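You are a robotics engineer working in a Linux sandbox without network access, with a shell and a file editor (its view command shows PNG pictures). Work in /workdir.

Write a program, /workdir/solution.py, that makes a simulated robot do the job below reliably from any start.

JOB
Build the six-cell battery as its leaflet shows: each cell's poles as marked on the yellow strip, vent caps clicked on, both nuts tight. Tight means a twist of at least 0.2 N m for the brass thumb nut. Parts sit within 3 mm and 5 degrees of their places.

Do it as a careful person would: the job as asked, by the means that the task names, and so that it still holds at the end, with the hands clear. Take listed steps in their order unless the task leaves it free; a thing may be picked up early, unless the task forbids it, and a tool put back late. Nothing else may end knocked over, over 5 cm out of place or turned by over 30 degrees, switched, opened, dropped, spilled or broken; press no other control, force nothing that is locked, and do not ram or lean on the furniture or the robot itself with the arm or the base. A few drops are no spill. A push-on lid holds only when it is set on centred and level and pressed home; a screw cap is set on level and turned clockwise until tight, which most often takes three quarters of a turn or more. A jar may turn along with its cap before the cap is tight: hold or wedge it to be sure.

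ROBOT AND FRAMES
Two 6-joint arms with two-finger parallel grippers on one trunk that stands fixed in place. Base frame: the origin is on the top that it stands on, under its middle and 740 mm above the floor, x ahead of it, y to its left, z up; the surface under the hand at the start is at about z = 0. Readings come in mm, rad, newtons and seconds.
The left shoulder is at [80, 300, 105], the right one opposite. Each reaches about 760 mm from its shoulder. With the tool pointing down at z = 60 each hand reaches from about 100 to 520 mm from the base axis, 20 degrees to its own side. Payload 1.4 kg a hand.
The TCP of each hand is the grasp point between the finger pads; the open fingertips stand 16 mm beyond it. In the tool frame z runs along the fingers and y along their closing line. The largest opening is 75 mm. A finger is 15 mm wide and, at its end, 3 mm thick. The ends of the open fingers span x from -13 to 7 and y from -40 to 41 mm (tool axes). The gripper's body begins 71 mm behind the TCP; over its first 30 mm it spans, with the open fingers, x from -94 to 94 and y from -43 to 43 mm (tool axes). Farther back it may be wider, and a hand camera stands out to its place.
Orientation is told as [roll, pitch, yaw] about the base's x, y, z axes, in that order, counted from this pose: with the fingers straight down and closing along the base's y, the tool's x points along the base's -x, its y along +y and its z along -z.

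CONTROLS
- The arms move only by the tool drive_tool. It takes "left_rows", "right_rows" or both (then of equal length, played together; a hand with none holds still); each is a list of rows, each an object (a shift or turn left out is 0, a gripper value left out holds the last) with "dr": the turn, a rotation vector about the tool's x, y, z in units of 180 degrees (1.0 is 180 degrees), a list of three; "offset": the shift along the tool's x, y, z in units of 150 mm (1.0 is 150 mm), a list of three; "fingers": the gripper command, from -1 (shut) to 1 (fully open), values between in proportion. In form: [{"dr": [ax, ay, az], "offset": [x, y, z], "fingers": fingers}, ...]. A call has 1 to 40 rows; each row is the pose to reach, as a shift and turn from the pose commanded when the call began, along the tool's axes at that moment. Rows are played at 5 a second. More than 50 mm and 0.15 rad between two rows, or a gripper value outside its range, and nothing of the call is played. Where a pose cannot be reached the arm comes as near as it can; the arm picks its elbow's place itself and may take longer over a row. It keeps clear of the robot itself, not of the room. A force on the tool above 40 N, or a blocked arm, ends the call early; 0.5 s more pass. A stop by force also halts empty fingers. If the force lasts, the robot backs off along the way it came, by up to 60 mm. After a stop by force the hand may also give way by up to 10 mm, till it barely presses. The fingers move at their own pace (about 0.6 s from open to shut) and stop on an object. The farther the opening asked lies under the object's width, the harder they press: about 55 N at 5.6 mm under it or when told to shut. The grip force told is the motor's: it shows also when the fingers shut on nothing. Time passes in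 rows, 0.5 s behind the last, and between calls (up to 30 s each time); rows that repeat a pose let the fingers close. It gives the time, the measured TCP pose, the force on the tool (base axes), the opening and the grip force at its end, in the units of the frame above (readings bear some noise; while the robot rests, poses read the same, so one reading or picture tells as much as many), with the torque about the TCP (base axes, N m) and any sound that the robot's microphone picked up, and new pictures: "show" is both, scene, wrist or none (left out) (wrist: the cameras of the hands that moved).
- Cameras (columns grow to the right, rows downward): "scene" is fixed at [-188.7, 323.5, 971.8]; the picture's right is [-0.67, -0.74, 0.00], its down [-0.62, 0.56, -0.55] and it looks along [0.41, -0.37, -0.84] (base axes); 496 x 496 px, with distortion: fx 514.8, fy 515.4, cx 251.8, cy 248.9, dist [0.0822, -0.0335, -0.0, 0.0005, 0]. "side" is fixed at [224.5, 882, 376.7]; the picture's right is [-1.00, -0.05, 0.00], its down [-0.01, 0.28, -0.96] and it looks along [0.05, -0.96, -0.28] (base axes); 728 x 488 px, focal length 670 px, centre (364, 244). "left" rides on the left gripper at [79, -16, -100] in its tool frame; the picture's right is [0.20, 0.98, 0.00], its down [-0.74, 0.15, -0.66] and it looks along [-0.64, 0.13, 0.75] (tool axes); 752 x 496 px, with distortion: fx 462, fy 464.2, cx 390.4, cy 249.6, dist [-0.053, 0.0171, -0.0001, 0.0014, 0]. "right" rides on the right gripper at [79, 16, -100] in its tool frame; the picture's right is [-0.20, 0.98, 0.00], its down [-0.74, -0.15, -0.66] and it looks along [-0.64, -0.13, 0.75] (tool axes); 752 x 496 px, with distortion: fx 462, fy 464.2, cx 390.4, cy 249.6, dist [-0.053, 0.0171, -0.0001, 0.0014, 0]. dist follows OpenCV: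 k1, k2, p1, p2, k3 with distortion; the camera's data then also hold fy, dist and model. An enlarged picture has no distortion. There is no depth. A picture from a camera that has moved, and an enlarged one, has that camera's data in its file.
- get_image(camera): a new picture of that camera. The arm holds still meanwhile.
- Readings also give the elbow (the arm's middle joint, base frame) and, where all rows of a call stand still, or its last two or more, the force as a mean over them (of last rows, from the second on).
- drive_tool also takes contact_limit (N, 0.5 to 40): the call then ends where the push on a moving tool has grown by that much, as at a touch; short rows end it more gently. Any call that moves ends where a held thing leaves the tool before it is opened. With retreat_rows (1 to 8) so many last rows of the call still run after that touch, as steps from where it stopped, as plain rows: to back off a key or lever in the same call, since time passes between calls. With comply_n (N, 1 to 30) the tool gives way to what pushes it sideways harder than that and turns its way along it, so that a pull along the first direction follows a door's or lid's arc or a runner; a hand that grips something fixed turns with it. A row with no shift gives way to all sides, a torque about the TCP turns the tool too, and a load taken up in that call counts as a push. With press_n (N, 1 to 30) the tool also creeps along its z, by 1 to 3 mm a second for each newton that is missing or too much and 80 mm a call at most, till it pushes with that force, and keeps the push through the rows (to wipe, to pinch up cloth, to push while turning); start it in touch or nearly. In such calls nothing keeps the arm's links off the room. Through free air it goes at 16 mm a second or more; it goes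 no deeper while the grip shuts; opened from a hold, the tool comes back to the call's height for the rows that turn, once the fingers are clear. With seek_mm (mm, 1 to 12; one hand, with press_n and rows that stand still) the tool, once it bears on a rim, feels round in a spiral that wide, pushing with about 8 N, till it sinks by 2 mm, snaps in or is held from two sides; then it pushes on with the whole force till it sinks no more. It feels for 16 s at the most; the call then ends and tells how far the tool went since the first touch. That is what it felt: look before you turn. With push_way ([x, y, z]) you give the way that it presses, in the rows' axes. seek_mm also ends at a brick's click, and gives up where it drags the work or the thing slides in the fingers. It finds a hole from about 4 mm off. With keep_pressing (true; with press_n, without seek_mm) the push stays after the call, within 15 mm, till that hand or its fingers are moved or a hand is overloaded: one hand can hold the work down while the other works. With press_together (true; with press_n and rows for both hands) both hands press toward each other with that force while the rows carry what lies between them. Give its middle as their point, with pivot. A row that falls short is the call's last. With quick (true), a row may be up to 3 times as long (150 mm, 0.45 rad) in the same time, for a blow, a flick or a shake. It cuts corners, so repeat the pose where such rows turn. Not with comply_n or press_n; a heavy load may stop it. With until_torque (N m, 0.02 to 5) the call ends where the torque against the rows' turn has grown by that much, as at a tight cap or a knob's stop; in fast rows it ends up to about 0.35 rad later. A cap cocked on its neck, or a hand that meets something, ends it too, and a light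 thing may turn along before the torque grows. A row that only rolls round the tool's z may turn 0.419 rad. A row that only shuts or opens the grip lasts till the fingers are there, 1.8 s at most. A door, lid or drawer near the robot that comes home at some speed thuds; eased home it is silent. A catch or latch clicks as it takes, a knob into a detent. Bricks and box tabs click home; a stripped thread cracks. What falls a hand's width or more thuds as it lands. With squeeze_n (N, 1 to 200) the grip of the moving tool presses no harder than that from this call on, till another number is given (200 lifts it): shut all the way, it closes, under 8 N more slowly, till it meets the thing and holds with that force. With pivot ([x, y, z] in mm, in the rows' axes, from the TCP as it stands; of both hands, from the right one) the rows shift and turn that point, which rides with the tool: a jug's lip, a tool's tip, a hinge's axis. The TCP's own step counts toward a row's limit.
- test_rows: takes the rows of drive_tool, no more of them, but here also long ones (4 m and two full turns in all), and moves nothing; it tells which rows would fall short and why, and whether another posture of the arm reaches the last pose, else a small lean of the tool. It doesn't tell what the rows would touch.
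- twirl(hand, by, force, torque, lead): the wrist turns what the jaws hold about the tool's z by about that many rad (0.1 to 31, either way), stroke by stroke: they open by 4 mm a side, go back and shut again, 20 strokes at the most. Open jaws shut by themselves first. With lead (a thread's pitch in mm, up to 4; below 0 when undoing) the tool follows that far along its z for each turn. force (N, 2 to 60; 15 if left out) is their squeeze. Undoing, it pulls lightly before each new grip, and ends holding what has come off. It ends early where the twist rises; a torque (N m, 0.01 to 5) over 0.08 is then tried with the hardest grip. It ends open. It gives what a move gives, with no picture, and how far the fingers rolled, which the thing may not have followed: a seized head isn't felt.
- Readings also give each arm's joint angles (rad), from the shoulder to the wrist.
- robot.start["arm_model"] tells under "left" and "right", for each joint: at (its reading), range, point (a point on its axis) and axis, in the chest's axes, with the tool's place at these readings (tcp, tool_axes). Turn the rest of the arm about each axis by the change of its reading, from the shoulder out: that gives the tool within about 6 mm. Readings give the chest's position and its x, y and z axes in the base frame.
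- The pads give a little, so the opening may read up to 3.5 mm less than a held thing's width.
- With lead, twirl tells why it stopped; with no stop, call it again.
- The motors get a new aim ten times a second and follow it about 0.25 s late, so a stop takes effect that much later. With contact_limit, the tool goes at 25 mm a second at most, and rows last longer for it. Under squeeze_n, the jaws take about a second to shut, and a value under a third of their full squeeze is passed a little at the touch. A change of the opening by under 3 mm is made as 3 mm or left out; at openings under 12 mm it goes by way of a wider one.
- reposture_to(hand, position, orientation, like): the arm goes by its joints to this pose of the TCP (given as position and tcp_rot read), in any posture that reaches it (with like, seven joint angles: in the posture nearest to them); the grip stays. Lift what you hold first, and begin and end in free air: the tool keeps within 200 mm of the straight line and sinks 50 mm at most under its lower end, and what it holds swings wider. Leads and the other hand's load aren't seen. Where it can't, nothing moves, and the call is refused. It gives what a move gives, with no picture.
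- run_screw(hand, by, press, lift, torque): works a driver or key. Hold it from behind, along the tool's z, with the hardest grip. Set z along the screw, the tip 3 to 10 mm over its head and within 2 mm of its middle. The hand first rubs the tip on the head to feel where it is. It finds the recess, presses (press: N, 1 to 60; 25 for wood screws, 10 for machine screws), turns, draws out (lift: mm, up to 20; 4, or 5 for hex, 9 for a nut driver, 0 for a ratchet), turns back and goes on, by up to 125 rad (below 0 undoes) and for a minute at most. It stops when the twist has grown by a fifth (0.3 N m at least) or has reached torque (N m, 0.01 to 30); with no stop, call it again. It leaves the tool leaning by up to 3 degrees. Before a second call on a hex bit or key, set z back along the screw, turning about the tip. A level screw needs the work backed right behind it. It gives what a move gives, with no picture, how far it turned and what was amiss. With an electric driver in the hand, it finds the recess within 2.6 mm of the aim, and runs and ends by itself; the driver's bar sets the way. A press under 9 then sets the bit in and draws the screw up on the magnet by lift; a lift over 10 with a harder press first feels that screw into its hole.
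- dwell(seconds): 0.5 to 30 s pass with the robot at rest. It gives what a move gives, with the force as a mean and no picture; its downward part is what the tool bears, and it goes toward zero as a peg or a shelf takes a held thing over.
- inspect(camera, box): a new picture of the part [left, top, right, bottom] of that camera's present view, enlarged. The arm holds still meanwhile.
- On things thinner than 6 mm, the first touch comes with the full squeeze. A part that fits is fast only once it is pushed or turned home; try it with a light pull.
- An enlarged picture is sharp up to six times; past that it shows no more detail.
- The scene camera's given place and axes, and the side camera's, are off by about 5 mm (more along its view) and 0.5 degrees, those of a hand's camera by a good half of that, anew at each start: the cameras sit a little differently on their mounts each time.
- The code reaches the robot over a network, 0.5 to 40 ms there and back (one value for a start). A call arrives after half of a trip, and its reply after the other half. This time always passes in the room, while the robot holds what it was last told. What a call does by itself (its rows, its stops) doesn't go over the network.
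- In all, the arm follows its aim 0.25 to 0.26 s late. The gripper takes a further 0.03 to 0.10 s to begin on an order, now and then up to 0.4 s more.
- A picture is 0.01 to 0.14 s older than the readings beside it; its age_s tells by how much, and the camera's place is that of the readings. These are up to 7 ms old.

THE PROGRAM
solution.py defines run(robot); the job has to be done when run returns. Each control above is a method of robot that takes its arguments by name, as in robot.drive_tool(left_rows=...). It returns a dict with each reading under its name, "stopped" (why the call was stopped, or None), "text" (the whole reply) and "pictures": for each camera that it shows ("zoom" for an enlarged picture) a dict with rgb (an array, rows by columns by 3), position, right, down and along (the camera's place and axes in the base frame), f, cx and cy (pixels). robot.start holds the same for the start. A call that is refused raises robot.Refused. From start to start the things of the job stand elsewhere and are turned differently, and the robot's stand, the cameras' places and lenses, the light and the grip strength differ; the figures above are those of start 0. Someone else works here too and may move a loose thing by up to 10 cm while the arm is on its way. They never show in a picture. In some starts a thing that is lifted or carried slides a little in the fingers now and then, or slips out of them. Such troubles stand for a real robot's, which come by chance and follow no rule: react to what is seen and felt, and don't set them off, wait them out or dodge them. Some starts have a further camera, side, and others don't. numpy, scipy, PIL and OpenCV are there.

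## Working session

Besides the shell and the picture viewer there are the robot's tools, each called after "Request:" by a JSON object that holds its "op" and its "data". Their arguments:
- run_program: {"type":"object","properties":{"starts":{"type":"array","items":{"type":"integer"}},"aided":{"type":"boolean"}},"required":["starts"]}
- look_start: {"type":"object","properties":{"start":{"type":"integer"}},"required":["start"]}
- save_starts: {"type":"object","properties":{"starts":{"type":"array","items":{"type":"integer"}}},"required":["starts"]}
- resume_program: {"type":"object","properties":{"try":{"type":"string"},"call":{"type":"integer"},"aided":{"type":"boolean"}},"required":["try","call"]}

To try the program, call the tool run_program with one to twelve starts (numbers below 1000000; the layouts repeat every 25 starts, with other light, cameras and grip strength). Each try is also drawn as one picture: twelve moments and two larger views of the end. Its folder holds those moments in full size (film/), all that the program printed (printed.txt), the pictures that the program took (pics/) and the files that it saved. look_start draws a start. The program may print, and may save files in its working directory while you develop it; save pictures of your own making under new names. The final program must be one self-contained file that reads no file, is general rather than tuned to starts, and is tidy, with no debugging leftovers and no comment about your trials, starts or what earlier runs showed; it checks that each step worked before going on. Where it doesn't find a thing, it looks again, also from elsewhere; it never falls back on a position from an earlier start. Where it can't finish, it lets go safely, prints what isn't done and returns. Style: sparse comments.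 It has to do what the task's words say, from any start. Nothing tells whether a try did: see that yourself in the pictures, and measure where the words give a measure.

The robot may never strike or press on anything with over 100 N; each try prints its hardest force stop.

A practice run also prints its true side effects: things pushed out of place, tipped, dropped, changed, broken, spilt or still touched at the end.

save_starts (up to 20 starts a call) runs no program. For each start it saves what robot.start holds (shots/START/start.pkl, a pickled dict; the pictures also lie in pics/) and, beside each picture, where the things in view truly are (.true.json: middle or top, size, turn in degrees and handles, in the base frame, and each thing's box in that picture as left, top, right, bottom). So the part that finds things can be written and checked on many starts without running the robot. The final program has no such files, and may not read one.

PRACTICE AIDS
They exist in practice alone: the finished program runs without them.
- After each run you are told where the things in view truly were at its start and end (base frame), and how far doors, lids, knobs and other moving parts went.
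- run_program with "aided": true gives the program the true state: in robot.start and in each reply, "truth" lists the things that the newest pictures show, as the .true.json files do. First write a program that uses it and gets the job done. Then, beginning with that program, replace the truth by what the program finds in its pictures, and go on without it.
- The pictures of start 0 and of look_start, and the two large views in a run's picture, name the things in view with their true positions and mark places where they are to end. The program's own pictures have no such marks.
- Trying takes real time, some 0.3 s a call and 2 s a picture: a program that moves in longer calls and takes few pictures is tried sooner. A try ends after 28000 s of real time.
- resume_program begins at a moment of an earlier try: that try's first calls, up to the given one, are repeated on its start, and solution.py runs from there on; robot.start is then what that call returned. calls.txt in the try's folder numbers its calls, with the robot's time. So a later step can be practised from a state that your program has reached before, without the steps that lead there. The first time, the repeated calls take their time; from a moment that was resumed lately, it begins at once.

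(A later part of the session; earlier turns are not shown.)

```bash
cd /workdir && ls && ls dev src && wc -l src/*.py && cat dev/r_res.py && cat dev/mk.sh && cat dev/hooks.py
```

```text
__pycache__
bak
dev
pics
runs
shots
solution.py
src
start0
dev:
armerr.pkl
col1.py
col2.py
colours.pkl
dims1.py
dims2.py
dims3.py
e1.py
e10.py
e11.py
e2.py
e3.py
e4.py
e5.py
e6.py
e7.py
e8.py
e9.py
ed.py
ex0.py
ex1.py
fin0.py
fin1.py
hooks.py
kin0.py
leaf.py
lib.py
ls.py
m1.png
m2.png
mk.sh
mont.py
mounts.pkl
o1.txt
o2.txt
p1.py
p10.py
p11.py
p12.py
p13.py
p14.py
p15.py
p16.py
p17.py
p18.py
p19.py
p2.py
p20.py
p21.py
p22.py
p3.py
p4.py
p5.py
p6.py
p7.py
p8.py
p9.py
pk.py
plot.py
r_job.py
r_probe.py
r_res.py
r_self.py
r_survey.py
r_under.py
replay.py
self.pkl
self2.pkl
self3.pkl
st.py
sum.sh
t1.py
t10.py
t11.py
t12.py
t13.py
t14.py
t15.py
t16.py
t17.py
t18.py
t19.py
t2.py
t20.py
t21.py
t22.py
t23.py
t3.py
t30.py
t31.py
t32.py
t4.py
t40.py
t41.py
t42.py
t43.py
t44.py
t45.py
t46.py
t47.py
t48.py
t49.py
t5.py
t50.py
t51.py
t52.py
t53.py
t54.py
t55.py
t56.py
t57.py
t58.py
t59.py
t6.py
t60.py
t61.py
t62.py
t63.py
t64.py
t65.py
t66.py
t67.py
t68.py
t69.py
t7.py
t70.py
t71.py
t8.py
t9.py
tints.py
top.py
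v0.py
vs.py
why.py

src:
10_geometry.py
20_shapes.py
30_view.py
40_belief.py
50_arm.py
60_world.py
70_space.py
80_rig.py
85_plan.py
90_job.py
   180 src/10_geometry.py
   281 src/20_shapes.py
   246 src/30_view.py
    95 src/40_belief.py
   201 src/50_arm.py
   354 src/60_world.py
   115 src/70_space.py
   262 src/80_rig.py
   260 src/85_plan.py
   513 src/90_job.py
  2507 total
def run(robot):
    job=resumed(robot,'/workdir/runs/037_start162/job0385.pkl'); D.most=900; D.patience=3
    for t in job.world.things: t.failures=0
    play(job)
@wrapm(Job,'put')
def _(old,s,arm,places):
    if arm.held.kind=='link': raise SystemError('enough')
    return old(s,arm,places)
#!/bin/bash
# mk.sh [extra dev files]: builds solution.py
cd /workdir; cat src/*.py > solution.py; for f in "$@"; do cat dev/$f.py >> solution.py; done; python3 -m py_compile solution.py && wc -l solution.py


# ======== dev hooks
import pickle, time, os, traceback, gzip
np.set_printoptions(precision=2, suppress=True, linewidth=200)
import sys, types, builtins
_m=types.ModuleType('sol'); sys.modules['sol']=_m
for _k,_v in list(globals().items()):
    if isinstance(_v,type) and _v.__module__==__name__: _v.__module__='sol'; setattr(_m,_k,_v)
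_f=open('log.txt','w')
def print(*a,**k):
    builtins.print(*a,file=_f,flush=True,**k)
    if str(a[0]).startswith('Trying'): D.troubles+=1
    if str(a[0]).startswith(('Not done','The battery')): builtins.print(str(a[0])[:120])
class D: troubles=0; patience=9; most=1900; n=0; t=0; pics=0; save=True; truth=None; verbose=True; t0=time.time(); log=[]; tints=[]
def canvas(v):
    im=np.clip(v.rgb[:,:,::-1],0,255).astype(np.uint8).copy(); im[v.clear==0]=im[v.clear==0]//2+np.uint8([40,0,40]); return im
def draw(im,v,fit,txt):
    if not hasattr(fit,'line'): return
    uv=v.pixels(move(fit.T,fit.line.P))
    for p,h in zip(uv,fit.hit): cv2.circle(im,tuple(int(x) for x in np.round(p*16)),13,(0,255,0) if h>.5 else (255,0,255),-1,cv2.LINE_AA,4)
    cv2.putText(im,txt,tuple(int(x) for x in uv.mean(0)+[10,-10]),0,.5,(255,255,0) if fit.good else (0,0,255),1,cv2.LINE_AA)
class Spy:
    def __init__(s,r): s.r=r; s.start=r.start; s.Refused=r.Refused
    def __getattr__(s,k):
        f=getattr(s.r,k)
        def g(**kw):
            r=f(**kw); D.n+=1; D.t=r.get('time_s',D.t); D.last=r
            if r.get('truth'): D.truth=r['truth']
            if r.get('stopped'): print('   STOP',D.n,r['stopped'])
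            for l in r['text'].split('\n'):
                if 'sound' in l.lower() or 'heard' in l.lower(): print('   SOUND',D.n,l[:150])
            return r
        return g
def wrapm(cls,name):
    def deco(f):
        old=getattr(cls,name); setattr(cls,name,lambda s,*a,**k:f(old,s,*a,**k))
    return deco
FITS={}
@wrapm(World,'fit')
def _(old,s,view,camera,thing,*a):
    f=old(s,view,camera,thing,*a)
    if hasattr(f,'line') and not view.fixed and f.hit.mean()>.6 and f.count>20 and norm(f.T[:3,3])<260:
        uv,n,_=f.line.project(view,f.T); k=np.nonzero(f.hit>.7)[0][::3]; D.tints.append(np.c_[f.line.inner[k],tint(view.at(view.rgb,(uv-2.5*n)[k]))].astype(np.float16))
    if thing not in FITS or f.score>FITS[thing].score or f.good: FITS[thing]=f
    return f
@wrapm(World,'forget')
def _(old,s,t): print('   forget',t.kind,t.where()[:3,3]); return old(s,t)
@wrapm(World,'enter')
def _(old,s,t): print('   found',t.kind,t.middle()[:2].round(),'z %.0f up'%t.middle()[2],t.where()[2,:3],'%.2f'%t.fit.score,'call',D.n); return old(s,t)
@wrapm(Rig,'take_in')
def _(old,s,view,*a,**k):
    FITS.clear(); r=old(s,view,*a,**k)
    if D.save:
        im=canvas(view)
        for t,f in FITS.items(): draw(im,view,f,'%s %.2f'%(t.kind[:3],f.score))
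        cv2.putText(im,str(D.n),(5,20),0,.7,(255,255,255),2); cv2.imwrite('v%04d.jpg'%D.n,im,[1,80])
    if D.verbose: print('   look',D.n,'S' if view.fixed else 'W',' '.join('%s%s%.0f'%(t.kind[:3],'=' if f.good else '!',100*f.score) for t,f in FITS.items()))
    return r
@wrapm(Rig,'drive')
def _(old,s,arm,C,**k):
    q,c=arm.q.copy(),arm.aimed.copy(); b=(arm.band.copy(),arm.sag(arm.q).copy())
    try: return old(s,arm,C,**k)
    finally: D.log.append(dict(n=D.n,t=D.t,arm=arm.name,q0=q,c0=c,C=np.array(C)[-4:],rows=len(C),q=arm.q.copy(),band=b[0],sag=b[1],F=arm.force,Tq=arm.torque,w=arm.width,held=arm.held and arm.held.kind))
@wrapm(Rig,'settle')
def _(old,s,arm,goal,point,within,*a,**k):
    e=lambda:np.r_[move(goal,point)-move(arm.where(),point),turn_of(goal@inv(arm.where()))/DEG]; e0=e(); n=D.n; r=old(s,arm,goal,point,within,*a,**k)
    if D.verbose: print('   settle',n,D.n-n,e0.round(1),'->',e().round(1),r)
    return r
def dump(obj,name):
    rig=getattr(obj,'rig',obj); r=rig.robot; rig.robot=None
    for v in rig.frames.values(): v.rgb=v.code=None
    try: pickle.dump((obj,D.n),gzip.open(name,"wb",1))
    finally: rig.robot=r
def save_world(rig,robot):
    W=rig.world
    pickle.dump(robot.start.get('truth'),open('truth.pkl','wb'))
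    pickle.dump(dict(things=[(t.kind,t.where()) for t in W.shown()],floor=W.floor.__dict__,strip=W.strip,marks=W.marks,arms=[dict(stand=a.stand.T,bend=a.bend.value,mount=a.mount.T) for a in rig.arms]),open('world.pkl','wb'))
def tell(cls,name,fmt):
    @wrapm(cls,name)
    def _(old,s,*a,**k):
        t=time.process_time(); n=D.n
        r=old(s,*a,**k); x=fmt(s,r,*a)
        if x is not None: print('  %s %d-%d %.1fs'%(name,n,D.n,time.process_time()-t),x)
        return r
def tiltof(T): return np.degrees(np.arcsin(np.clip(-T[2,0],-1,1)))
tell(Planner,'choose',lambda s,r,*a:'none' if r[0]==np.inf else 'cost %.1f %s %s at %s -> %s'%(r[0],r[1].name,r[2].kind,r[2].where()[:2,3].round(),[(p.name,*p.where()[:2,3].round().tolist(),round(lean(p.T)/DEG)) if p.holder is None else p.name for p in r[3]]))
tell(Job,'hold',lambda s,r,arm,p:'w %.1f q %s'%(arm.width,arm.q))
tell(Job,'take',lambda s,r,arm,p,l:'w %.1f in hand %s %s'%(arm.width,p.T[:3,3],p.T[:3,2]))
tell(Job,'insert',lambda s,r,arm,p,pl,seat:'%s %s off %s rel %s F %s q %s'%(pl.name,r,np.array(s.offset(p,seat())),p.where()[:3,3]-seat()[:3,3],arm.force,arm.q))
tell(Job,'check',lambda s,r,arm,p,pl,t:'%s off %s rel %s'%(pl.name,np.array(s.offset(p,pl.where()@t)),(inv(pl.where())@p.where())[:3,3]))
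tell(Space,'route',lambda s,r,*a:'margin %.0f'%(r[1]*18) if r[1]<1 else None)
@wrapm(Job,'advance')
def _(old,s):
    if D.n>D.most or D.troubles>D.patience: raise SystemError('too long')
    dump(s,'job%04d.pkl'%D.n); print('ADVANCE',D.n,'t=%.0f'%D.t,'cpu=%.0f'%time.process_time(),'done',sum(bool(p.part) for l in s.steps for p in l),'things',len(s.world.things)); return old(s)
def resumed(robot,path):
    job,D.n=pickle.load(gzip.open(path)); job.rig.robot=Spy(robot)
    for t in job.world.things: t.shape=SHAPES[t.kind]; t.__dict__.setdefault('misses',0); t.__dict__.setdefault('sightings',5)
    for a in job.rig.arms: a.__dict__.setdefault('adrift',False); a.__dict__.setdefault('refused',[])
    job.world.__dict__.setdefault('upsets',[]); job.__dict__.setdefault('doubt',False); job.__dict__.setdefault('whole',set(FALLEN)); job.planner.__dict__.setdefault('barred',[]); job.planner.__dict__.setdefault('askew',False)
    for l in job.steps:
        for p in l: p.__dict__.setdefault('rest',p.T)
    for i,t in list(enumerate(job.world.things))[::-1]:
        if t.holder is None and any(o.kind==t.kind and norm(o.middle()-t.middle())<8 for o in job.world.things[:i]): job.world.things.remove(t); t.drop()
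    want=[float(l.split()[1]) for l in open(os.path.dirname(path)+'/calls.txt') if l.split()[0]==str(D.n)][0]; D.t=robot.start['time_s']
    if abs(want-D.t)>.25: raise SystemError('replay diverged %.1f %.1f'%(want,D.t))
    for a in job.rig.arms: a.read(robot.start)
    return job
def play(job):
    try:
        try: job.build()
        except Trouble as e: print('Giving up:',e); builtins.print('Giving up:',e)
        job.finish()
    except Exception as e: print(traceback.format_exc()); builtins.print(repr(e))
    print('END',D.n,D.t,'real %.0f'%(time.time()-D.t0)); finish(job)
TQ=[]
@wrapm(Job,'torque')
def _(old,s,*a):
    r=old(s,*a); TQ.append(r); return r
def _w(s,r,arm,nut,*a):
    t=np.array(TQ); TQ.clear(); return 'torque %.2f h %.2f %s'%(r,nut.T[2,3]-NUT_SEAT,(100*t).round().astype(int))
tell(Job,'wring',_w)
tell(Planner,'stroke',lambda s,r,*a:'%s %d deg tilt %.0f'%(r[0].name,5*len(r[1])-5,tiltof(r[1][0])))
@wrapm(Job,'screw')
def _(old,s,p,l):
    dump(s,'job%04d.pkl'%D.n); print('SCREW',p.name,l,D.n,D.t); return old(s,p,l)
@wrapm(Job,'recover')
def _(old,s):
    dump(s,'job%04d.pkl'%D.n); print('RECOVER',D.n,D.t,[(a.name,a.where()[:3,3].round(),a.width) for a in s.rig.arms if abs(a.q-a.rest).max()>.1]); return old(s)
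def finish(job):
    pickle.dump(D.log,open('log.pkl','wb')); dump(job,'end.pkl')
    if D.tints: np.save('tints.npy',np.vstack(D.tints))
@wrapm(Job,'watch')
def _(old,s,arm,part,place):
    r=old(s,arm,part,place)
    if place.holder and part.kind in ('cover','nut'):
        b=place.base().guess(); c=s.belief.cov((b@(inv(b.T)@part.where())).inv()@part.guess()); d=np.sqrt(np.diag(c)); n=nudge_of(inv(place.where())@part.where())
        print('   watch',r,'sd',d[:3],d[3:]/DEG,'rel',n[:3],n[3:]/DEG)
    return r
```

```bash
cd /workdir && cat src/90_job.py
```

```text
# ---------------------------------------------------------------- the job

def allow(mm, up, tilt, yaw):
    return np.array([mm, mm, up, tilt * DEG, tilt * DEG, yaw * DEG])


class Job:
    # How near a part must be over its place before it goes down.
    AIM = dict(cell=allow(1.2, 2.5, 1.5, 2), cap=allow(0.6, 1.5, 2.5, 30), link=allow(0.8, 1.5, 2.5, 2),
               cover=allow(0.8, 2, 1, 0.35), nut=allow(0.5, 1.5, 2, 30))

    # Where else to aim if it doesn't go in: mm along and across the line of sight, and degrees. For the rest, and for the cover.
    TRIES = ([(0, 0, 0), (1.5, 0, 0), (-1.5, 0, 0), (0, 1.2, 0), (0, -1.2, 0), (3, 0, 0), (-3, 0, 0)],
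             [(0, 0, 0), (0, 0, 0), (0, 0, 0.7), (0, 0, -0.7), (2, 0, 0), (-2, 0, 0), (0, 2, 0), (0, -2, 0)])

    # Twists (N m) as read, with the joints' friction: from where a nut bears, and where it is well tight.
    SNUG, TIGHT = 0.18, 0.5

    def __init__(self, robot):
        self.rig = Rig(robot)
        self.world, self.space, self.belief = self.rig.world, self.rig.space, self.rig.belief
        self.planner, self.steps, self.rounds = Planner(self.rig), [], []
        self.part, self.shaken, self.doubt, self.whole = None, False, False, set()

    def lay_out(self):
        """The leaflet's steps. The carrier's frame has the strip at -y and pocket 1 at -x."""
        rig, world = self.rig, self.world
        if not rig.explore(lambda: world.all('carrier')):
            raise Trouble('the carrier is not to be found')
        carrier = world.all('carrier')[0]
        for _ in range(3):
            side = int(world.strip < 0)
            if abs(world.strip) > 5 and (abs(world.marks[side]) > 2).sum() >= 3:
                break
            out = carrier.where()[:3, 1] * (2 * side - 1)
            marks = move(carrier.where(), np.outer(np.arange(6) - 2.5, PITCH * X) + 25 * Z) + 32 * out
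            rig.view_from_above(rig.arms, marks, np.ones(6), out)
        if not world.strip:
            raise Trouble('the yellow strip was not seen')
        side = int(world.strip < 0)
        red_first = (world.marks[side] * (-1) ** np.arange(6)).sum() * (1 - 2 * side) >= 0
        carrier.become(carrier.guess() @ flat(0, 0, np.pi * side))
        pockets = [Place('cell', f'cell {i + 1}', carrier, flat((i - 2.5) * PITCH, 0, np.pi * ((i % 2 == 0) != red_first), FLOOR)) for i in range(6)]
        caps = [Place('cap', f'vent cap {i + 1}', pocket, pose(LID * Z)) for i, pocket in enumerate(pockets)]
        links = [Place('link', f'link {i + 1}-{i + 2}', carrier, flat((i - 2) * PITCH, POST * (-1) ** i, 0, FLOOR + COLLAR), pockets[i:i + 2])
                 for i in range(5)]
        cover = Place('cover', 'the cover', carrier, pose(COVER_SEAT * Z))
        nuts = [Place('nut', f'thumb nut {i + 1}', carrier, pose((x, 0, NUT_SEAT + THREAD_START))) for i, x in enumerate((-STUD, STUD))]
        self.steps = [pockets[::2], pockets[1::2], caps, links[::2], links[1::2], [cover], nuts]
        # One nut run home alone would tip the cover, so the other is brought down to it first.
        self.rounds = [(nuts[0], 0.6), (nuts[1], None), (nuts[0], None), (nuts[1], None)]

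    def line(self, arm, T, grasp, rises):
        Q, leans = arm.column(T[None], grasp[None], np.asarray(rises, float))
        if np.isinf(leans).any():
            raise Trouble(f'out of the {arm.name} arm\'s reach')
        return Q[0]

    def rise(self, arm, T, height, speed=0.6):
        """Straight up from here, or leaning about T where reach runs out, as far as the robot's own body allows."""
        Q, leans = arm.column(T[None], (inv(T) @ arm.where())[None], np.linspace(0, height, 12)[1:])
        Q = np.vstack([arm.q, Q[np.isfinite(leans)]])
        gaps = arm.own_gaps(Q, *arm.balls(Q, arm.width))
        Q = Q[1:np.argmin(np.r_[gaps > min(gaps[0], 0) - 4, False])]
        if len(Q):
            self.rig.glide(arm, Q, speed)

    def sight(self, arm, T, grasp, height, point):
        """Takes the hand over T, set back as far as its camera needs to have the point in view."""
        back, shares, shifts = unit((T @ grasp)[:3, 0] * (1, 1, 0)), np.array([1, 0.8, 0.6]), (-50, -25, 0, 25, 50, 80, 120)
        ways, frame = np.array(list(itertools.product(shifts, shares))), self.rig.frames[arm.name]
        Q, leans = arm.column(np.array([pose(k * back) @ T for k in shifts]), grasp, shares * height)
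        Q, leans = Q.reshape(-1, 6), leans.ravel()
        eyes = arm.where(Q) @ arm.mount.T
        P = ((point - eyes[:, :3, 3])[:, None] @ eyes[:, :3, :3])[:, 0]
        gaps = self.space.gaps(arm, Q, max(arm.opening, arm.width * bool(arm.held)), arm.held and move(arm.held.T, arm.held.shape.bulk))
        cost = 30 * np.maximum(-0.3 - P[:, 1] / P[:, 2], 0) + abs(ways) @ (0.01, -3) + 30 * np.exp(-gaps.min(1) / 4) + leans
        if not arm.held:
            cost += 6 * (frame.at(frame.clear, frame.pixels(P[:, None] + np.outer((-7, 0, 7), X))) == 0).mean(1)
        cost[leans > (22 * DEG if arm.held and arm.held.kind == 'cell' else 1)] += 50
        self.rig.travel(arm, Q[cost.argmin()])

    def take(self, arm, part, later):
        rig, grips, kind = self.rig, self.planner.grips(part), part.kind
        rises, choice = self.planner.rises(kind, self.planner.sunk(part)), None
        for attempt in range(5):
            costs = self.planner.at_part(arm, part) + later
            if choice is not None and costs[choice] < costs.min() + 2 and part.fit and norm(part.where()[:3, 3] - T[:3, 3]) < 15:
                break
            choice = np.unravel_index(costs.argmin(), costs.shape)
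            if np.isinf(costs[choice]):
                raise Trouble(f'no way to take the {kind} as it now lies')
            turned, grasp, width = grips.turns[choice[0]], grips.poses[choice[1]], grips.widths[choice[1]]
            T, arm.opening = part.where() @ turned, min(width + 22, 75)
            self.sight(arm, T, grasp, rises[2] + 45 - 15 * (attempt % 2), move(T, part.shape.key))
            rig.look(arm, part)
            if part.lost or self.planner.grips(part) is not grips:
                raise Trouble(f'the {kind} does not lie as it did')
        else:
            if not part.fit and (part.sightings < 4 or part.failures > 1):
                self.world.forget(part)
            raise Trouble(f'the {kind} was not seen well')
        Q = self.line(arm, part.where() @ turned, grasp, rises)
        spares = np.array([22, 16, 11, self.planner.spare][3 * (grips is ASKEW[kind]):])
        spares = spares[(lowest_tip(part.where() @ turned @ grasp, width + spares) > 1) | (spares == spares[-1])]
        gaps = np.array([self.space.gaps(arm, Q, width + spare, skip=part)[:, 2:].min() for spare in spares])
        spare = spares[np.argmax(np.minimum(gaps, spares / 2) + 0.01 * spares)]
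        arm.opening, room = min(width + spare, 75), np.clip(min(gaps[spares == spare][0], spare / 2) / 3, 1, 2.5)
        rig.travel(arm, Q[2], 0.6)
        if part not in rig.look(arm, part, most=4, seek=False):
            raise Trouble(f'the {kind} is not under the hand')
        T = part.where() @ turned
        rig.settle(arm, pose(rises[2] * Z) @ T @ grasp, grips.pad, allow(room, 5, 4, 4), 5)
        rig.glide(arm, self.line(arm, T, grasp, rises[1::-1]), 0.3)
        if not rig.settle(arm, T @ grasp, grips.pad, allow(1.8, 1.3, 3, 3 if kind != 'cover' else 1.5) * (1, 1, 1, 1, 1, 9 if len(grips.turns) > 2 and not part.fallen() else 1), 6):
            if norm(move(arm.where(), grips.pad) - move(T @ grasp, grips.pad)) > 4:
                raise Trouble(f'the fingers did not get round the {kind}')
        rig.shut(arm)
        shift = grips.shifts[choice[1]]
        part.T = pose(shift * (T @ grasp)[:3, 1]) @ part.T
        if not -4.5 - 6 * (grips is ASKEW[kind]) < arm.width - width + 2 * abs(shift) < 2.5:
            raise Trouble(f'the fingers missed the {kind}')
        self.hold(arm, part)
        self.rise(arm, arm.held.where(), grips.top)
        rig.look(arm, part, most=3)

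    def hold(self, arm, part):
        """The part now rides with the hand, squared and centred between the fingers."""
        floor = self.world.floor
        floor.votes[floor.near(part, 15) & (not self.planner.sunk(part))] = 2
        part.pass_to(arm)
        arm.held, arm.gripped = part, arm.width
        self.unsettle(part, *(2, 8) if self.planner.askew else (1, 2))
        pinch = part.shape.key[2] * Z
        across = part.T[1, :3]
        axes = [Z] if len(GRIPS[part.kind].turns) > 2 and abs(across[2]) < 0.7 else np.delete(np.eye(3), abs(across).argmax(), 0)
        rows = [np.r_[across, np.cross(pinch, across)]] + [np.r_[0, 0, 0, np.cross(axis, across)] for axis in axes]
        misses = np.r_[-move(part.T, pinch)[1], -(axes @ across)]
        self.belief.measure(Guess(None, rows @ part.A), misses, [0.3, 0.01, 0.01][:len(rows)])

    def unsettle(self, part, mm, deg):
        A = adjoint(pose(part.shape.key[2] * Z))
        part.loosen(A @ spread(mm, deg) @ A.T)

    def offset(self, part, seat):
        """How far a part is from its seat: sideways and upward (mm), tilt and turn (degrees)."""
        T = inv(seat) @ part.where()
        count = len(GRIPS[part.kind].turns)
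        return norm(T[:2, 3]), T[2, 3], lean(T) / DEG, abs(wrap(yaw_of(T) * count)) / count / DEG * (count < 3)

    def watch(self, arm, part, place):
        """Looks at a part and at what it goes onto."""
        near = [p.part for p in place.pockets] + [place.base()] * (place.base() is not None)
        good = self.rig.look(arm, part, *near, most=3 + len(near), seek=False)
        if part.kind == 'nut' and place.holder and part is arm.held:
            self.rig.overlook(move(place.where(), [0 * Z]), part, place.base(), detail=2.6, seek=False)
        placed = lambda: any(t.kind == 'carrier' or isinstance(t.holder, Thing) for t in good)
        if place.holder and (part.kind == 'cover' or not placed()):
            carrier = self.steps[0][0].holder
            good += self.rig.overlook(move(carrier.where(), carrier.shape.bulk), part, carrier, detail=1.3, seek=False)
            if carrier.lost or not (placed() or part.kind == 'cover'):
                raise Trouble(f'the place of {place.name} is not where it was')
        return part in good

    def put(self, arm, places):
        rig, part = self.rig, arm.held
        kind, grips = part.kind, GRIPS[part.kind]
        costs = {place: self.planner.at_place(arm, place, part)[:, 0] for place in places}
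        place = min(costs, key=lambda p: costs[p].min())
        if np.isinf(costs[place].min()):
            return self.set_down(arm)
        turned, rises = grips.turns[costs[place].argmin()], self.planner.rises(kind, place.entry)
        seat = lambda: place.where() @ turned
        line = lambda heights: self.line(arm, seat(), inv(part.T), heights)
        self.unsettle(part, 0.3, 0.7)
        aside = 70 * seat()[:3, 1] * np.sign(seat()[:3, 1] @ (arm.chain.base - seat()[:3, 3])) * (kind == 'cover' and place.entry > 0)
        self.sight(arm, pose(aside) @ seat(), inv(part.T), rises[-1], move(seat(), place.entry * Z))
        rig.look(arm, part, place.base())
        rig.travel(arm, line(rises)[-1], then=line(np.linspace(rises[-1], place.entry + 8, 8)), speed=0.6)
        self.watch(arm, part, place)
        if place.holder is None:
            rig.glide(arm, line([3, -1]), 0.15, False)
            if self.offset(part, seat())[1] > 7:
                self.planner.barred.append(seat()[:3, 3])
                raise Trouble(f'something keeps the {kind} off the table')
        else:
            ahead = unit((part.where() - arm.camera().T)[:3, 3] * (1, 1, 0))
            for along, across, twist in self.TRIES[kind == 'cover']:
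                shift = pose(along * ahead + across * np.cross(Z, ahead))
                if self.insert(arm, part, place, lambda: shift @ seat() @ flat(0, 0, twist * DEG)):
                    break
                rig.glide(arm, line(np.linspace(self.offset(part, seat())[1], place.entry + 6, 5)[1:]), 0.2)
                self.watch(arm, part, place)
            else:
                raise Trouble(f'{place.name} does not go in')
            self.seated(part, place, seat())
        self.let_go(arm, place.base())
        self.check(arm, part, place, turned)

    def insert(self, arm, part, place, seat):
        rig, within, entry = self.rig, self.AIM[part.kind], place.entry
        height = lambda: self.offset(part, seat())[1]
        drop = np.eye(6)[1] / (norm(seat()[:2, 3] - arm.chain.base[:2]) - arm.chain.OUT)
        for attempt in range(4):
            hover = arm.where(self.line(arm, seat(), inv(part.T), [entry - 1])[0] - 4.5 * drop)
            if attempt and rig.settle(arm, hover, part.T[:3, 3], within, 0):
                break
            rig.settle(arm, hover, part.T[:3, 3], within)
            self.watch(arm, part, place)
            if self.offset(part, seat())[0] > 20:
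                break
        if self.offset(part, seat())[0] > 5:
            raise Trouble(f'{place.name} cannot be brought over its place')
        rig.drive(arm, arm.commands(arm.q + np.linspace(0, height() - entry + 6, 7)[[1, 2, 3, 4, 5, 6, 6], None] * drop))
        for force in (4, 7):
            if height() > entry - 3.5:
                self.press(arm, part, force)
        if part.kind == 'nut':
            return self.start_thread(arm, part, height)
        if height() > entry - 3:
            return False
        if part.kind == 'cap':
            return self.snap(arm, part, height)
        rig.glide(arm, self.line(arm, seat(), inv(part.T), np.linspace(height(), -1.5, 4)[1:]), 0.15, False)
        self.unsettle(part, 0.7, 1.5)
        place.base().loosen(place.base().resting(0.7, 0.3))
        self.watch(arm, part, place)
        _, up, tilt, _ = self.offset(part, seat())
        return up < 3.5 + 0.4 * tilt * (part.kind == 'cover') and tilt < (11 if part.kind == 'cover' else 7)

    def press(self, arm, part, force):
        self.rig.drive(arm, [arm.q + arm.sag(arm.q) + arm.strain(arm.q, -force * Z, part.T[:3, 3])] * 2)

    def snap(self, arm, part, height):
        for force in range(8, 33, 4):
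            self.press(arm, part, force)
            snapped = 'snap' in self.rig.heard
            if snapped or height() < -5:
                break
        self.press(arm, part, 0)
        return snapped

    def twist(self, arm, Q, push, speed):
        Q = arm.paced(Q, speed)
        Q = np.vstack([Q, Q[-1]])
        self.rig.drive(arm, arm.commands(Q) + [arm.strain(q, -push * Z, GRIPS['nut'].pad) for q in Q])

    def start_thread(self, arm, nut, height):
        """Turns the nut to and fro under a light push till it has dropped over the stud's tip."""
        for _ in range(2):
            T = pose(nut.where()[:3, 3])
            Q, free = (a[len(a) // 2:] for a in self.planner.sweep(arm, T, inv(T) @ arm.where(), nut))
            path = Q[:1 + np.argmin(np.r_[free[1:23], 0])]
            self.twist(arm, path, 3, 0.5)
            if height() < 5:
                break
            self.twist(arm, path[::-1], 3, 0.5)
            if height() >= 5:
                break
        return height() < 5

    def seated(self, part, place, seat):
        """A part that has gone home shows where it was in the hand, which betters the aim with the next one."""
        base = place.base().guess()
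        off = (base @ (inv(base.T) @ seat)).inv() @ part.guess()
        self.belief.measure(Guess(None, off.A[:2]), -nudge_of(off.T)[:2], [0.6, 0.6])

    def let_go(self, arm, holder):
        rig, part = self.rig, arm.held
        T = part.where()
        spares = np.array([14, 10, 7, 5])
        gaps = np.array([self.space.gaps(arm, arm.q, arm.gripped + spare + 1.5)[0, 4:].min() for spare in spares])
        part.pass_to(holder)
        arm.held = None
        rig.release(arm, arm.gripped + 1.5 + spares[np.argmax(np.minimum(gaps, spares / 2))])
        self.rise(arm, T, GRIPS[part.kind].clear + 15, 0.3)

    def sits(self, part, place, play=1.0):
        seats = place.where() @ GRIPS[part.kind].turns[:2]
        side, up, tilt, turn = min((self.offset(part, seat) for seat in seats), key=lambda off: off[3])
        return side < 2 * play and abs(up) < (5 if part.kind == 'nut' else 1.6 * play) and max(tilt, turn) < 3.3 * play

    def check(self, arm, part, place, turned):
        """Makes sure that a part that was let go sits as it should, by a second look from elsewhere if need be."""
        rig, grips, seat = self.rig, GRIPS[part.kind], place.where() @ turned
        if place.holder is None:
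            part.restart(place.rest, np.zeros((6, 6)))
            part.loosen(part.resting(3 + 20 * lean(inv(place.T) @ place.rest), 4))
            part.moves += 1
            self.rise(arm, seat, grips.top - grips.clear - 15)
            return rig.look(arm, part)
        home, doubt = inv(part.holder.where()) @ seat, spread((1.2, 1.2, 3.5 if part.kind == 'nut' else 1.2), 2)
        place.part = part
        for look in range(5):
            part.restart(home, doubt * (1, 1, 1, 9, 9)[look])
            if look > 1:
                rig.view_from_above([arm], move(seat, part.shape.bulk), np.ones(len(part.shape.bulk)), wanted=[part])
            seen = bool(part.fit) if look > 1 else self.watch(arm, part, place)
            if not look:
                self.rise(arm, seat, grips.top - grips.clear - 15)
            if seen and self.sits(part, place, 1 + 0.1 * look):
                return
            if part.kind == 'cap' and look:
                return part.restart(home, doubt / 9)
            if seen and look > 2:
                break
        place.part = None
        if seen:
            part.pass_to(None)
        else:
            self.world.forget(part)
        raise Trouble(f'{place.name} does not sit right')

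    def set_down(self, arm):
        places = [place for places in self.steps for place in places if place.kind == arm.held.kind and not place.part]
        spot = self.loosely(lambda: self.planner.relay(arm, arm.held, 0, self.planner.ends(places)))[1]
        if spot is None:
            raise Trouble(f'no spot to set the {arm.held.kind} down on')
        self.put(arm, [spot])

    def loosely(self, plan):
        """The best plan with the usual room for the fingers; if that is poor, with less room or with the hand askew."""
        ways = []
        for manner in ((8.0, False, 0), (4.0, False, 8), (6.0, True, 12), (1.0, False, 40), (1.0, True, 44)):
            if ways and min(ways)[0] < manner[2] + 14:
                break
            self.planner.spare, self.planner.askew = manner[:2]
            way = plan()
            ways.append((way[0] + manner[2], manner, way))
        _, (self.planner.spare, self.planner.askew, _), way = min(ways)
        return way

    def torque(self, arm, nut):
        """The twist (N m) with which the nut resists a clockwise turn, the joints' friction included."""
        return arm.torque[2] + np.cross(arm.where()[:3, 3] - nut.where()[:3, 3], arm.force)[2] / 1000

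    def wring(self, arm, nut, path, torque, near):
        """One stroke, in shorter steps near the seat and in the hardest grip once the nut bears. Returns its last twist."""
        at, end, firm = 0, len(path) - 1, torque > self.SNUG
        self.rig.shut(arm, 200 if firm else 25)
        if not 22 < arm.width < 27.5:
            raise Trouble('the fingers missed a nut')
        last = 0
        while at < end:
            degrees = np.clip((0.9 - last) / 0.2, 1, 4) if firm else 30 if near else 360
            to = min(at + degrees / 5, end)
            Q = between(np.linspace(at, to, 2 + int(to - at)), np.arange(end + 1), path)
            if firm:
                self.rig.drive(arm, arm.commands(Q)[[-1, -1]])
            else:
                self.twist(arm, Q[1:], 1, 0.9)
            at, before, last = to, last, self.torque(arm, nut)
            torque = min((before + last) / 2, last) if firm else min(last, self.TIGHT)
            if torque > self.TIGHT:
                break
            if torque > self.SNUG and not firm and at < end:
                self.rig.shut(arm)
                firm = True
        self.rig.release(arm, NUT_OPENING)
        if torque <= self.TIGHT:
            self.rig.glide(arm, path[::-1])
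        nut.T = nut.T @ pose(-THREAD_PITCH * at / 72 * Z)
        nut.loosen(spread((0, 0, 0.3), 0))
        return torque

    def screw(self, place, level=None):
        """Runs a nut down, stroke by stroke, to that height over the level cover; or else till it is tight."""
        rig, nut, cover = self.rig, place.part, self.steps[-2][0].part
        self.part, height = nut, lambda: nut.T[2, 3] - NUT_SEAT
        nut.restart(pose((place.T[0, 3], 0, nut.T[2, 3])), spread((0.2, 0.2, 1), 0.3))
        arm, poses = self.planner.stroke(nut, place.where() @ pose(-THREAD_START * Z))
        arm.opening = NUT_OPENING
        self.sight(arm, nut.where(), poses[0], 60, nut.where()[:3, 3])
        rig.look(arm, nut, place.base())
        rig.travel(arm, self.line(arm, nut.where(), poses[0], [17])[0], 0.6)
        if not self.watch(arm, nut, place):
            raise Trouble(f'{place.name} is not under the hand')
        rig.glide(arm, self.line(arm, nut.where(), poses[0], [8, 0]), 0.3)
        torque = self.TIGHT * place.tight
        for _ in range(6 + 900 // len(poses)):
            cover.loosen(spread(0.15, 0.05))
            self.watch(arm, nut, place)
            if level is not None and height() < level + 2 * (torque > self.SNUG):
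                break
            rig.settle(arm, nut.where() @ poses[0], GRIPS['nut'].pad, allow(2, 1.5, 3, 6), 3)
            torque = self.wring(arm, nut, arm.solve(nut.where() @ poses)[0], torque, height() < 1.5 or torque > self.SNUG)
            place.tight = torque > self.TIGHT
            if place.tight:
                break
        else:
            raise Trouble(f'{place.name} does not run down')
        self.rise(arm, nut.where(), 50, 0.4)

    def audit(self):
        """Opens again each place whose part has been knocked off it. Returns whether there was one."""
        rig, carrier = self.rig, self.steps[0][0].holder
        places = [place for places in self.steps[3:] for place in places if place.part]
        places = [place for place in places if place.kind == places[-1].kind]
        if places:
            rig.overlook(move(carrier.where(), carrier.shape.bulk), *(place.part for place in places), detail=1.4, seek=False)
        for place in places:
            part = place.part
            part.misses = min(part.misses, 1)
            for _ in range(3):
                if part.misses in (1, 2):
                    part.loosen(spread(0.7, 1))
                    rig.view_from_above(rig.arms, move(part.where(), part.shape.bulk), np.ones(len(part.shape.bulk)), wanted=[part])
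            if part.misses > 2:
                place.part, place.tight = None, False
                self.world.forget(part)
        self.doubt = False
        return not all(place.part for place in places)

    def advance(self):
        """Makes one move toward the first step that isn't done."""
        rig, world, carrier = self.rig, self.world, self.steps[0][0].holder
        places = next((left for places in self.steps if (left := [place for place in places if not place.part])), None)
        if carrier.lost:
            rig.overlook(world.floor.grid[world.floor.near(carrier, 100)])
        for arm in rig.arms:
            if arm.held:
                due = places and places[0].kind == arm.held.kind and not carrier.lost
                return self.put(arm, places) if due and arm.held.failures % 3 < 2 else self.set_down(arm)
        if not carrier.lost and (self.doubt or places and places[0].kind == 'cover') and self.audit():
            return
        if not places:
            self.screw(*self.rounds[0])
            return self.rounds.pop(0)
        kind = places[0].kind
        if not rig.explore(lambda: world.loose(kind) and not carrier.lost):
            raise Trouble(f'no {"carrier" if carrier.lost else kind} is to be found')
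        astray = [part for part in world.loose(kind) if self.planner.sunk(part) and part.failures < 3]
        cost, arm, part, targets, later = self.loosely(lambda: self.planner.choose(astray or world.loose(kind), places))
        if np.isinf(cost):
            for part in world.loose(kind):
                part.failures += 1
                rig.view_from_above(rig.arms, move(part.where(), part.shape.bulk), np.ones(len(part.shape.bulk)), wanted=[part])
            rig.explore(lambda: kind not in world.missing(), 4)
            raise Trouble(f'no {kind} can be brought to its place')
        self.part, self.whole = part, set(FALLEN) - set(world.missing())
        self.take(arm, part, later)
        self.put(arm, targets)

    def recover(self):
        """Gets a working hand clear, and finds out how things stand."""
        rig, world, drop = self.rig, self.world, None
        for arm in rig.arms:
            if arm.held and arm.width < arm.gripped - 4:
                drop = arm.held.middle()
                world.forget(arm.held)
                arm.held = None
            if not arm.held and not arm.opening:
                rig.release(arm, max(arm.width + 12, 40 * (drop is not None)))
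            if abs(arm.q - arm.rest).max() > 0.1:
                T = arm.held.where() if arm.held else arm.where()
                self.rise(arm, T, np.clip(170 - T[2, 3], 10, 70), 0.4)
                rig.look(arm, arm.held)
        if drop is not None:
            P = world.floor.grid[::2, ::2][norm(world.floor.grid[::2, ::2, :2] - drop[:2]) < 130] + 20 * Z
            for _ in range(2):
                rig.view_from_above(rig.arms, P, np.exp(-(norm(P[:, :2] - drop[:2]) / 90) ** 2))
        rig.explore(lambda: not self.whole & set(world.missing()), 12)
        self.shaken, self.doubt, self.whole = False, True, self.whole - set(world.missing())

    def insist(self, step, patience):
        """Repeats a step till it goes through."""
        for left in range(patience, -1, -1):
            try:
                if self.shaken:
                    self.recover()
                return step()
            except Trouble as trouble:
                self.shaken = True
                if not left:
                    raise
                print('Trying again:', trouble)
                if self.part:
                    self.part.failures += 1

    def build(self):
        if not self.steps:
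            self.insist(self.rig.survey, 3)
            self.insist(self.lay_out, 3)
        for _ in range(80):
            if self.rounds:
                self.insist(self.advance, 9)

    def clear(self, arm):
        if arm.held:
            self.set_down(arm)
        self.rig.travel(arm, PARK)

    def finish(self):
        """Sets down what is still held, takes the hands away, and tells what isn't done."""
        for arm in sorted(self.rig.arms, key=lambda arm: not arm.held):
            try:
                self.insist(lambda: self.clear(arm), 3)
            except Trouble as trouble:
                print(f'The {arm.name} hand is not back at rest:', trouble)
        undone = [f'{place.name} is not in place' for places in self.steps for place in places if not place.part]
        undone += [f'{place.name} is not tight' for places in self.steps[-1:] for place in places if not place.tight]
        print('Not done: ' + ('; '.join(undone) or 'the whole job') if undone or not self.steps else 'The battery is built.')


def run(robot):
    job = Job(robot)
    try:
        job.build()
    except Trouble as trouble:
        print('Giving up:', trouble)
    job.finish()
```

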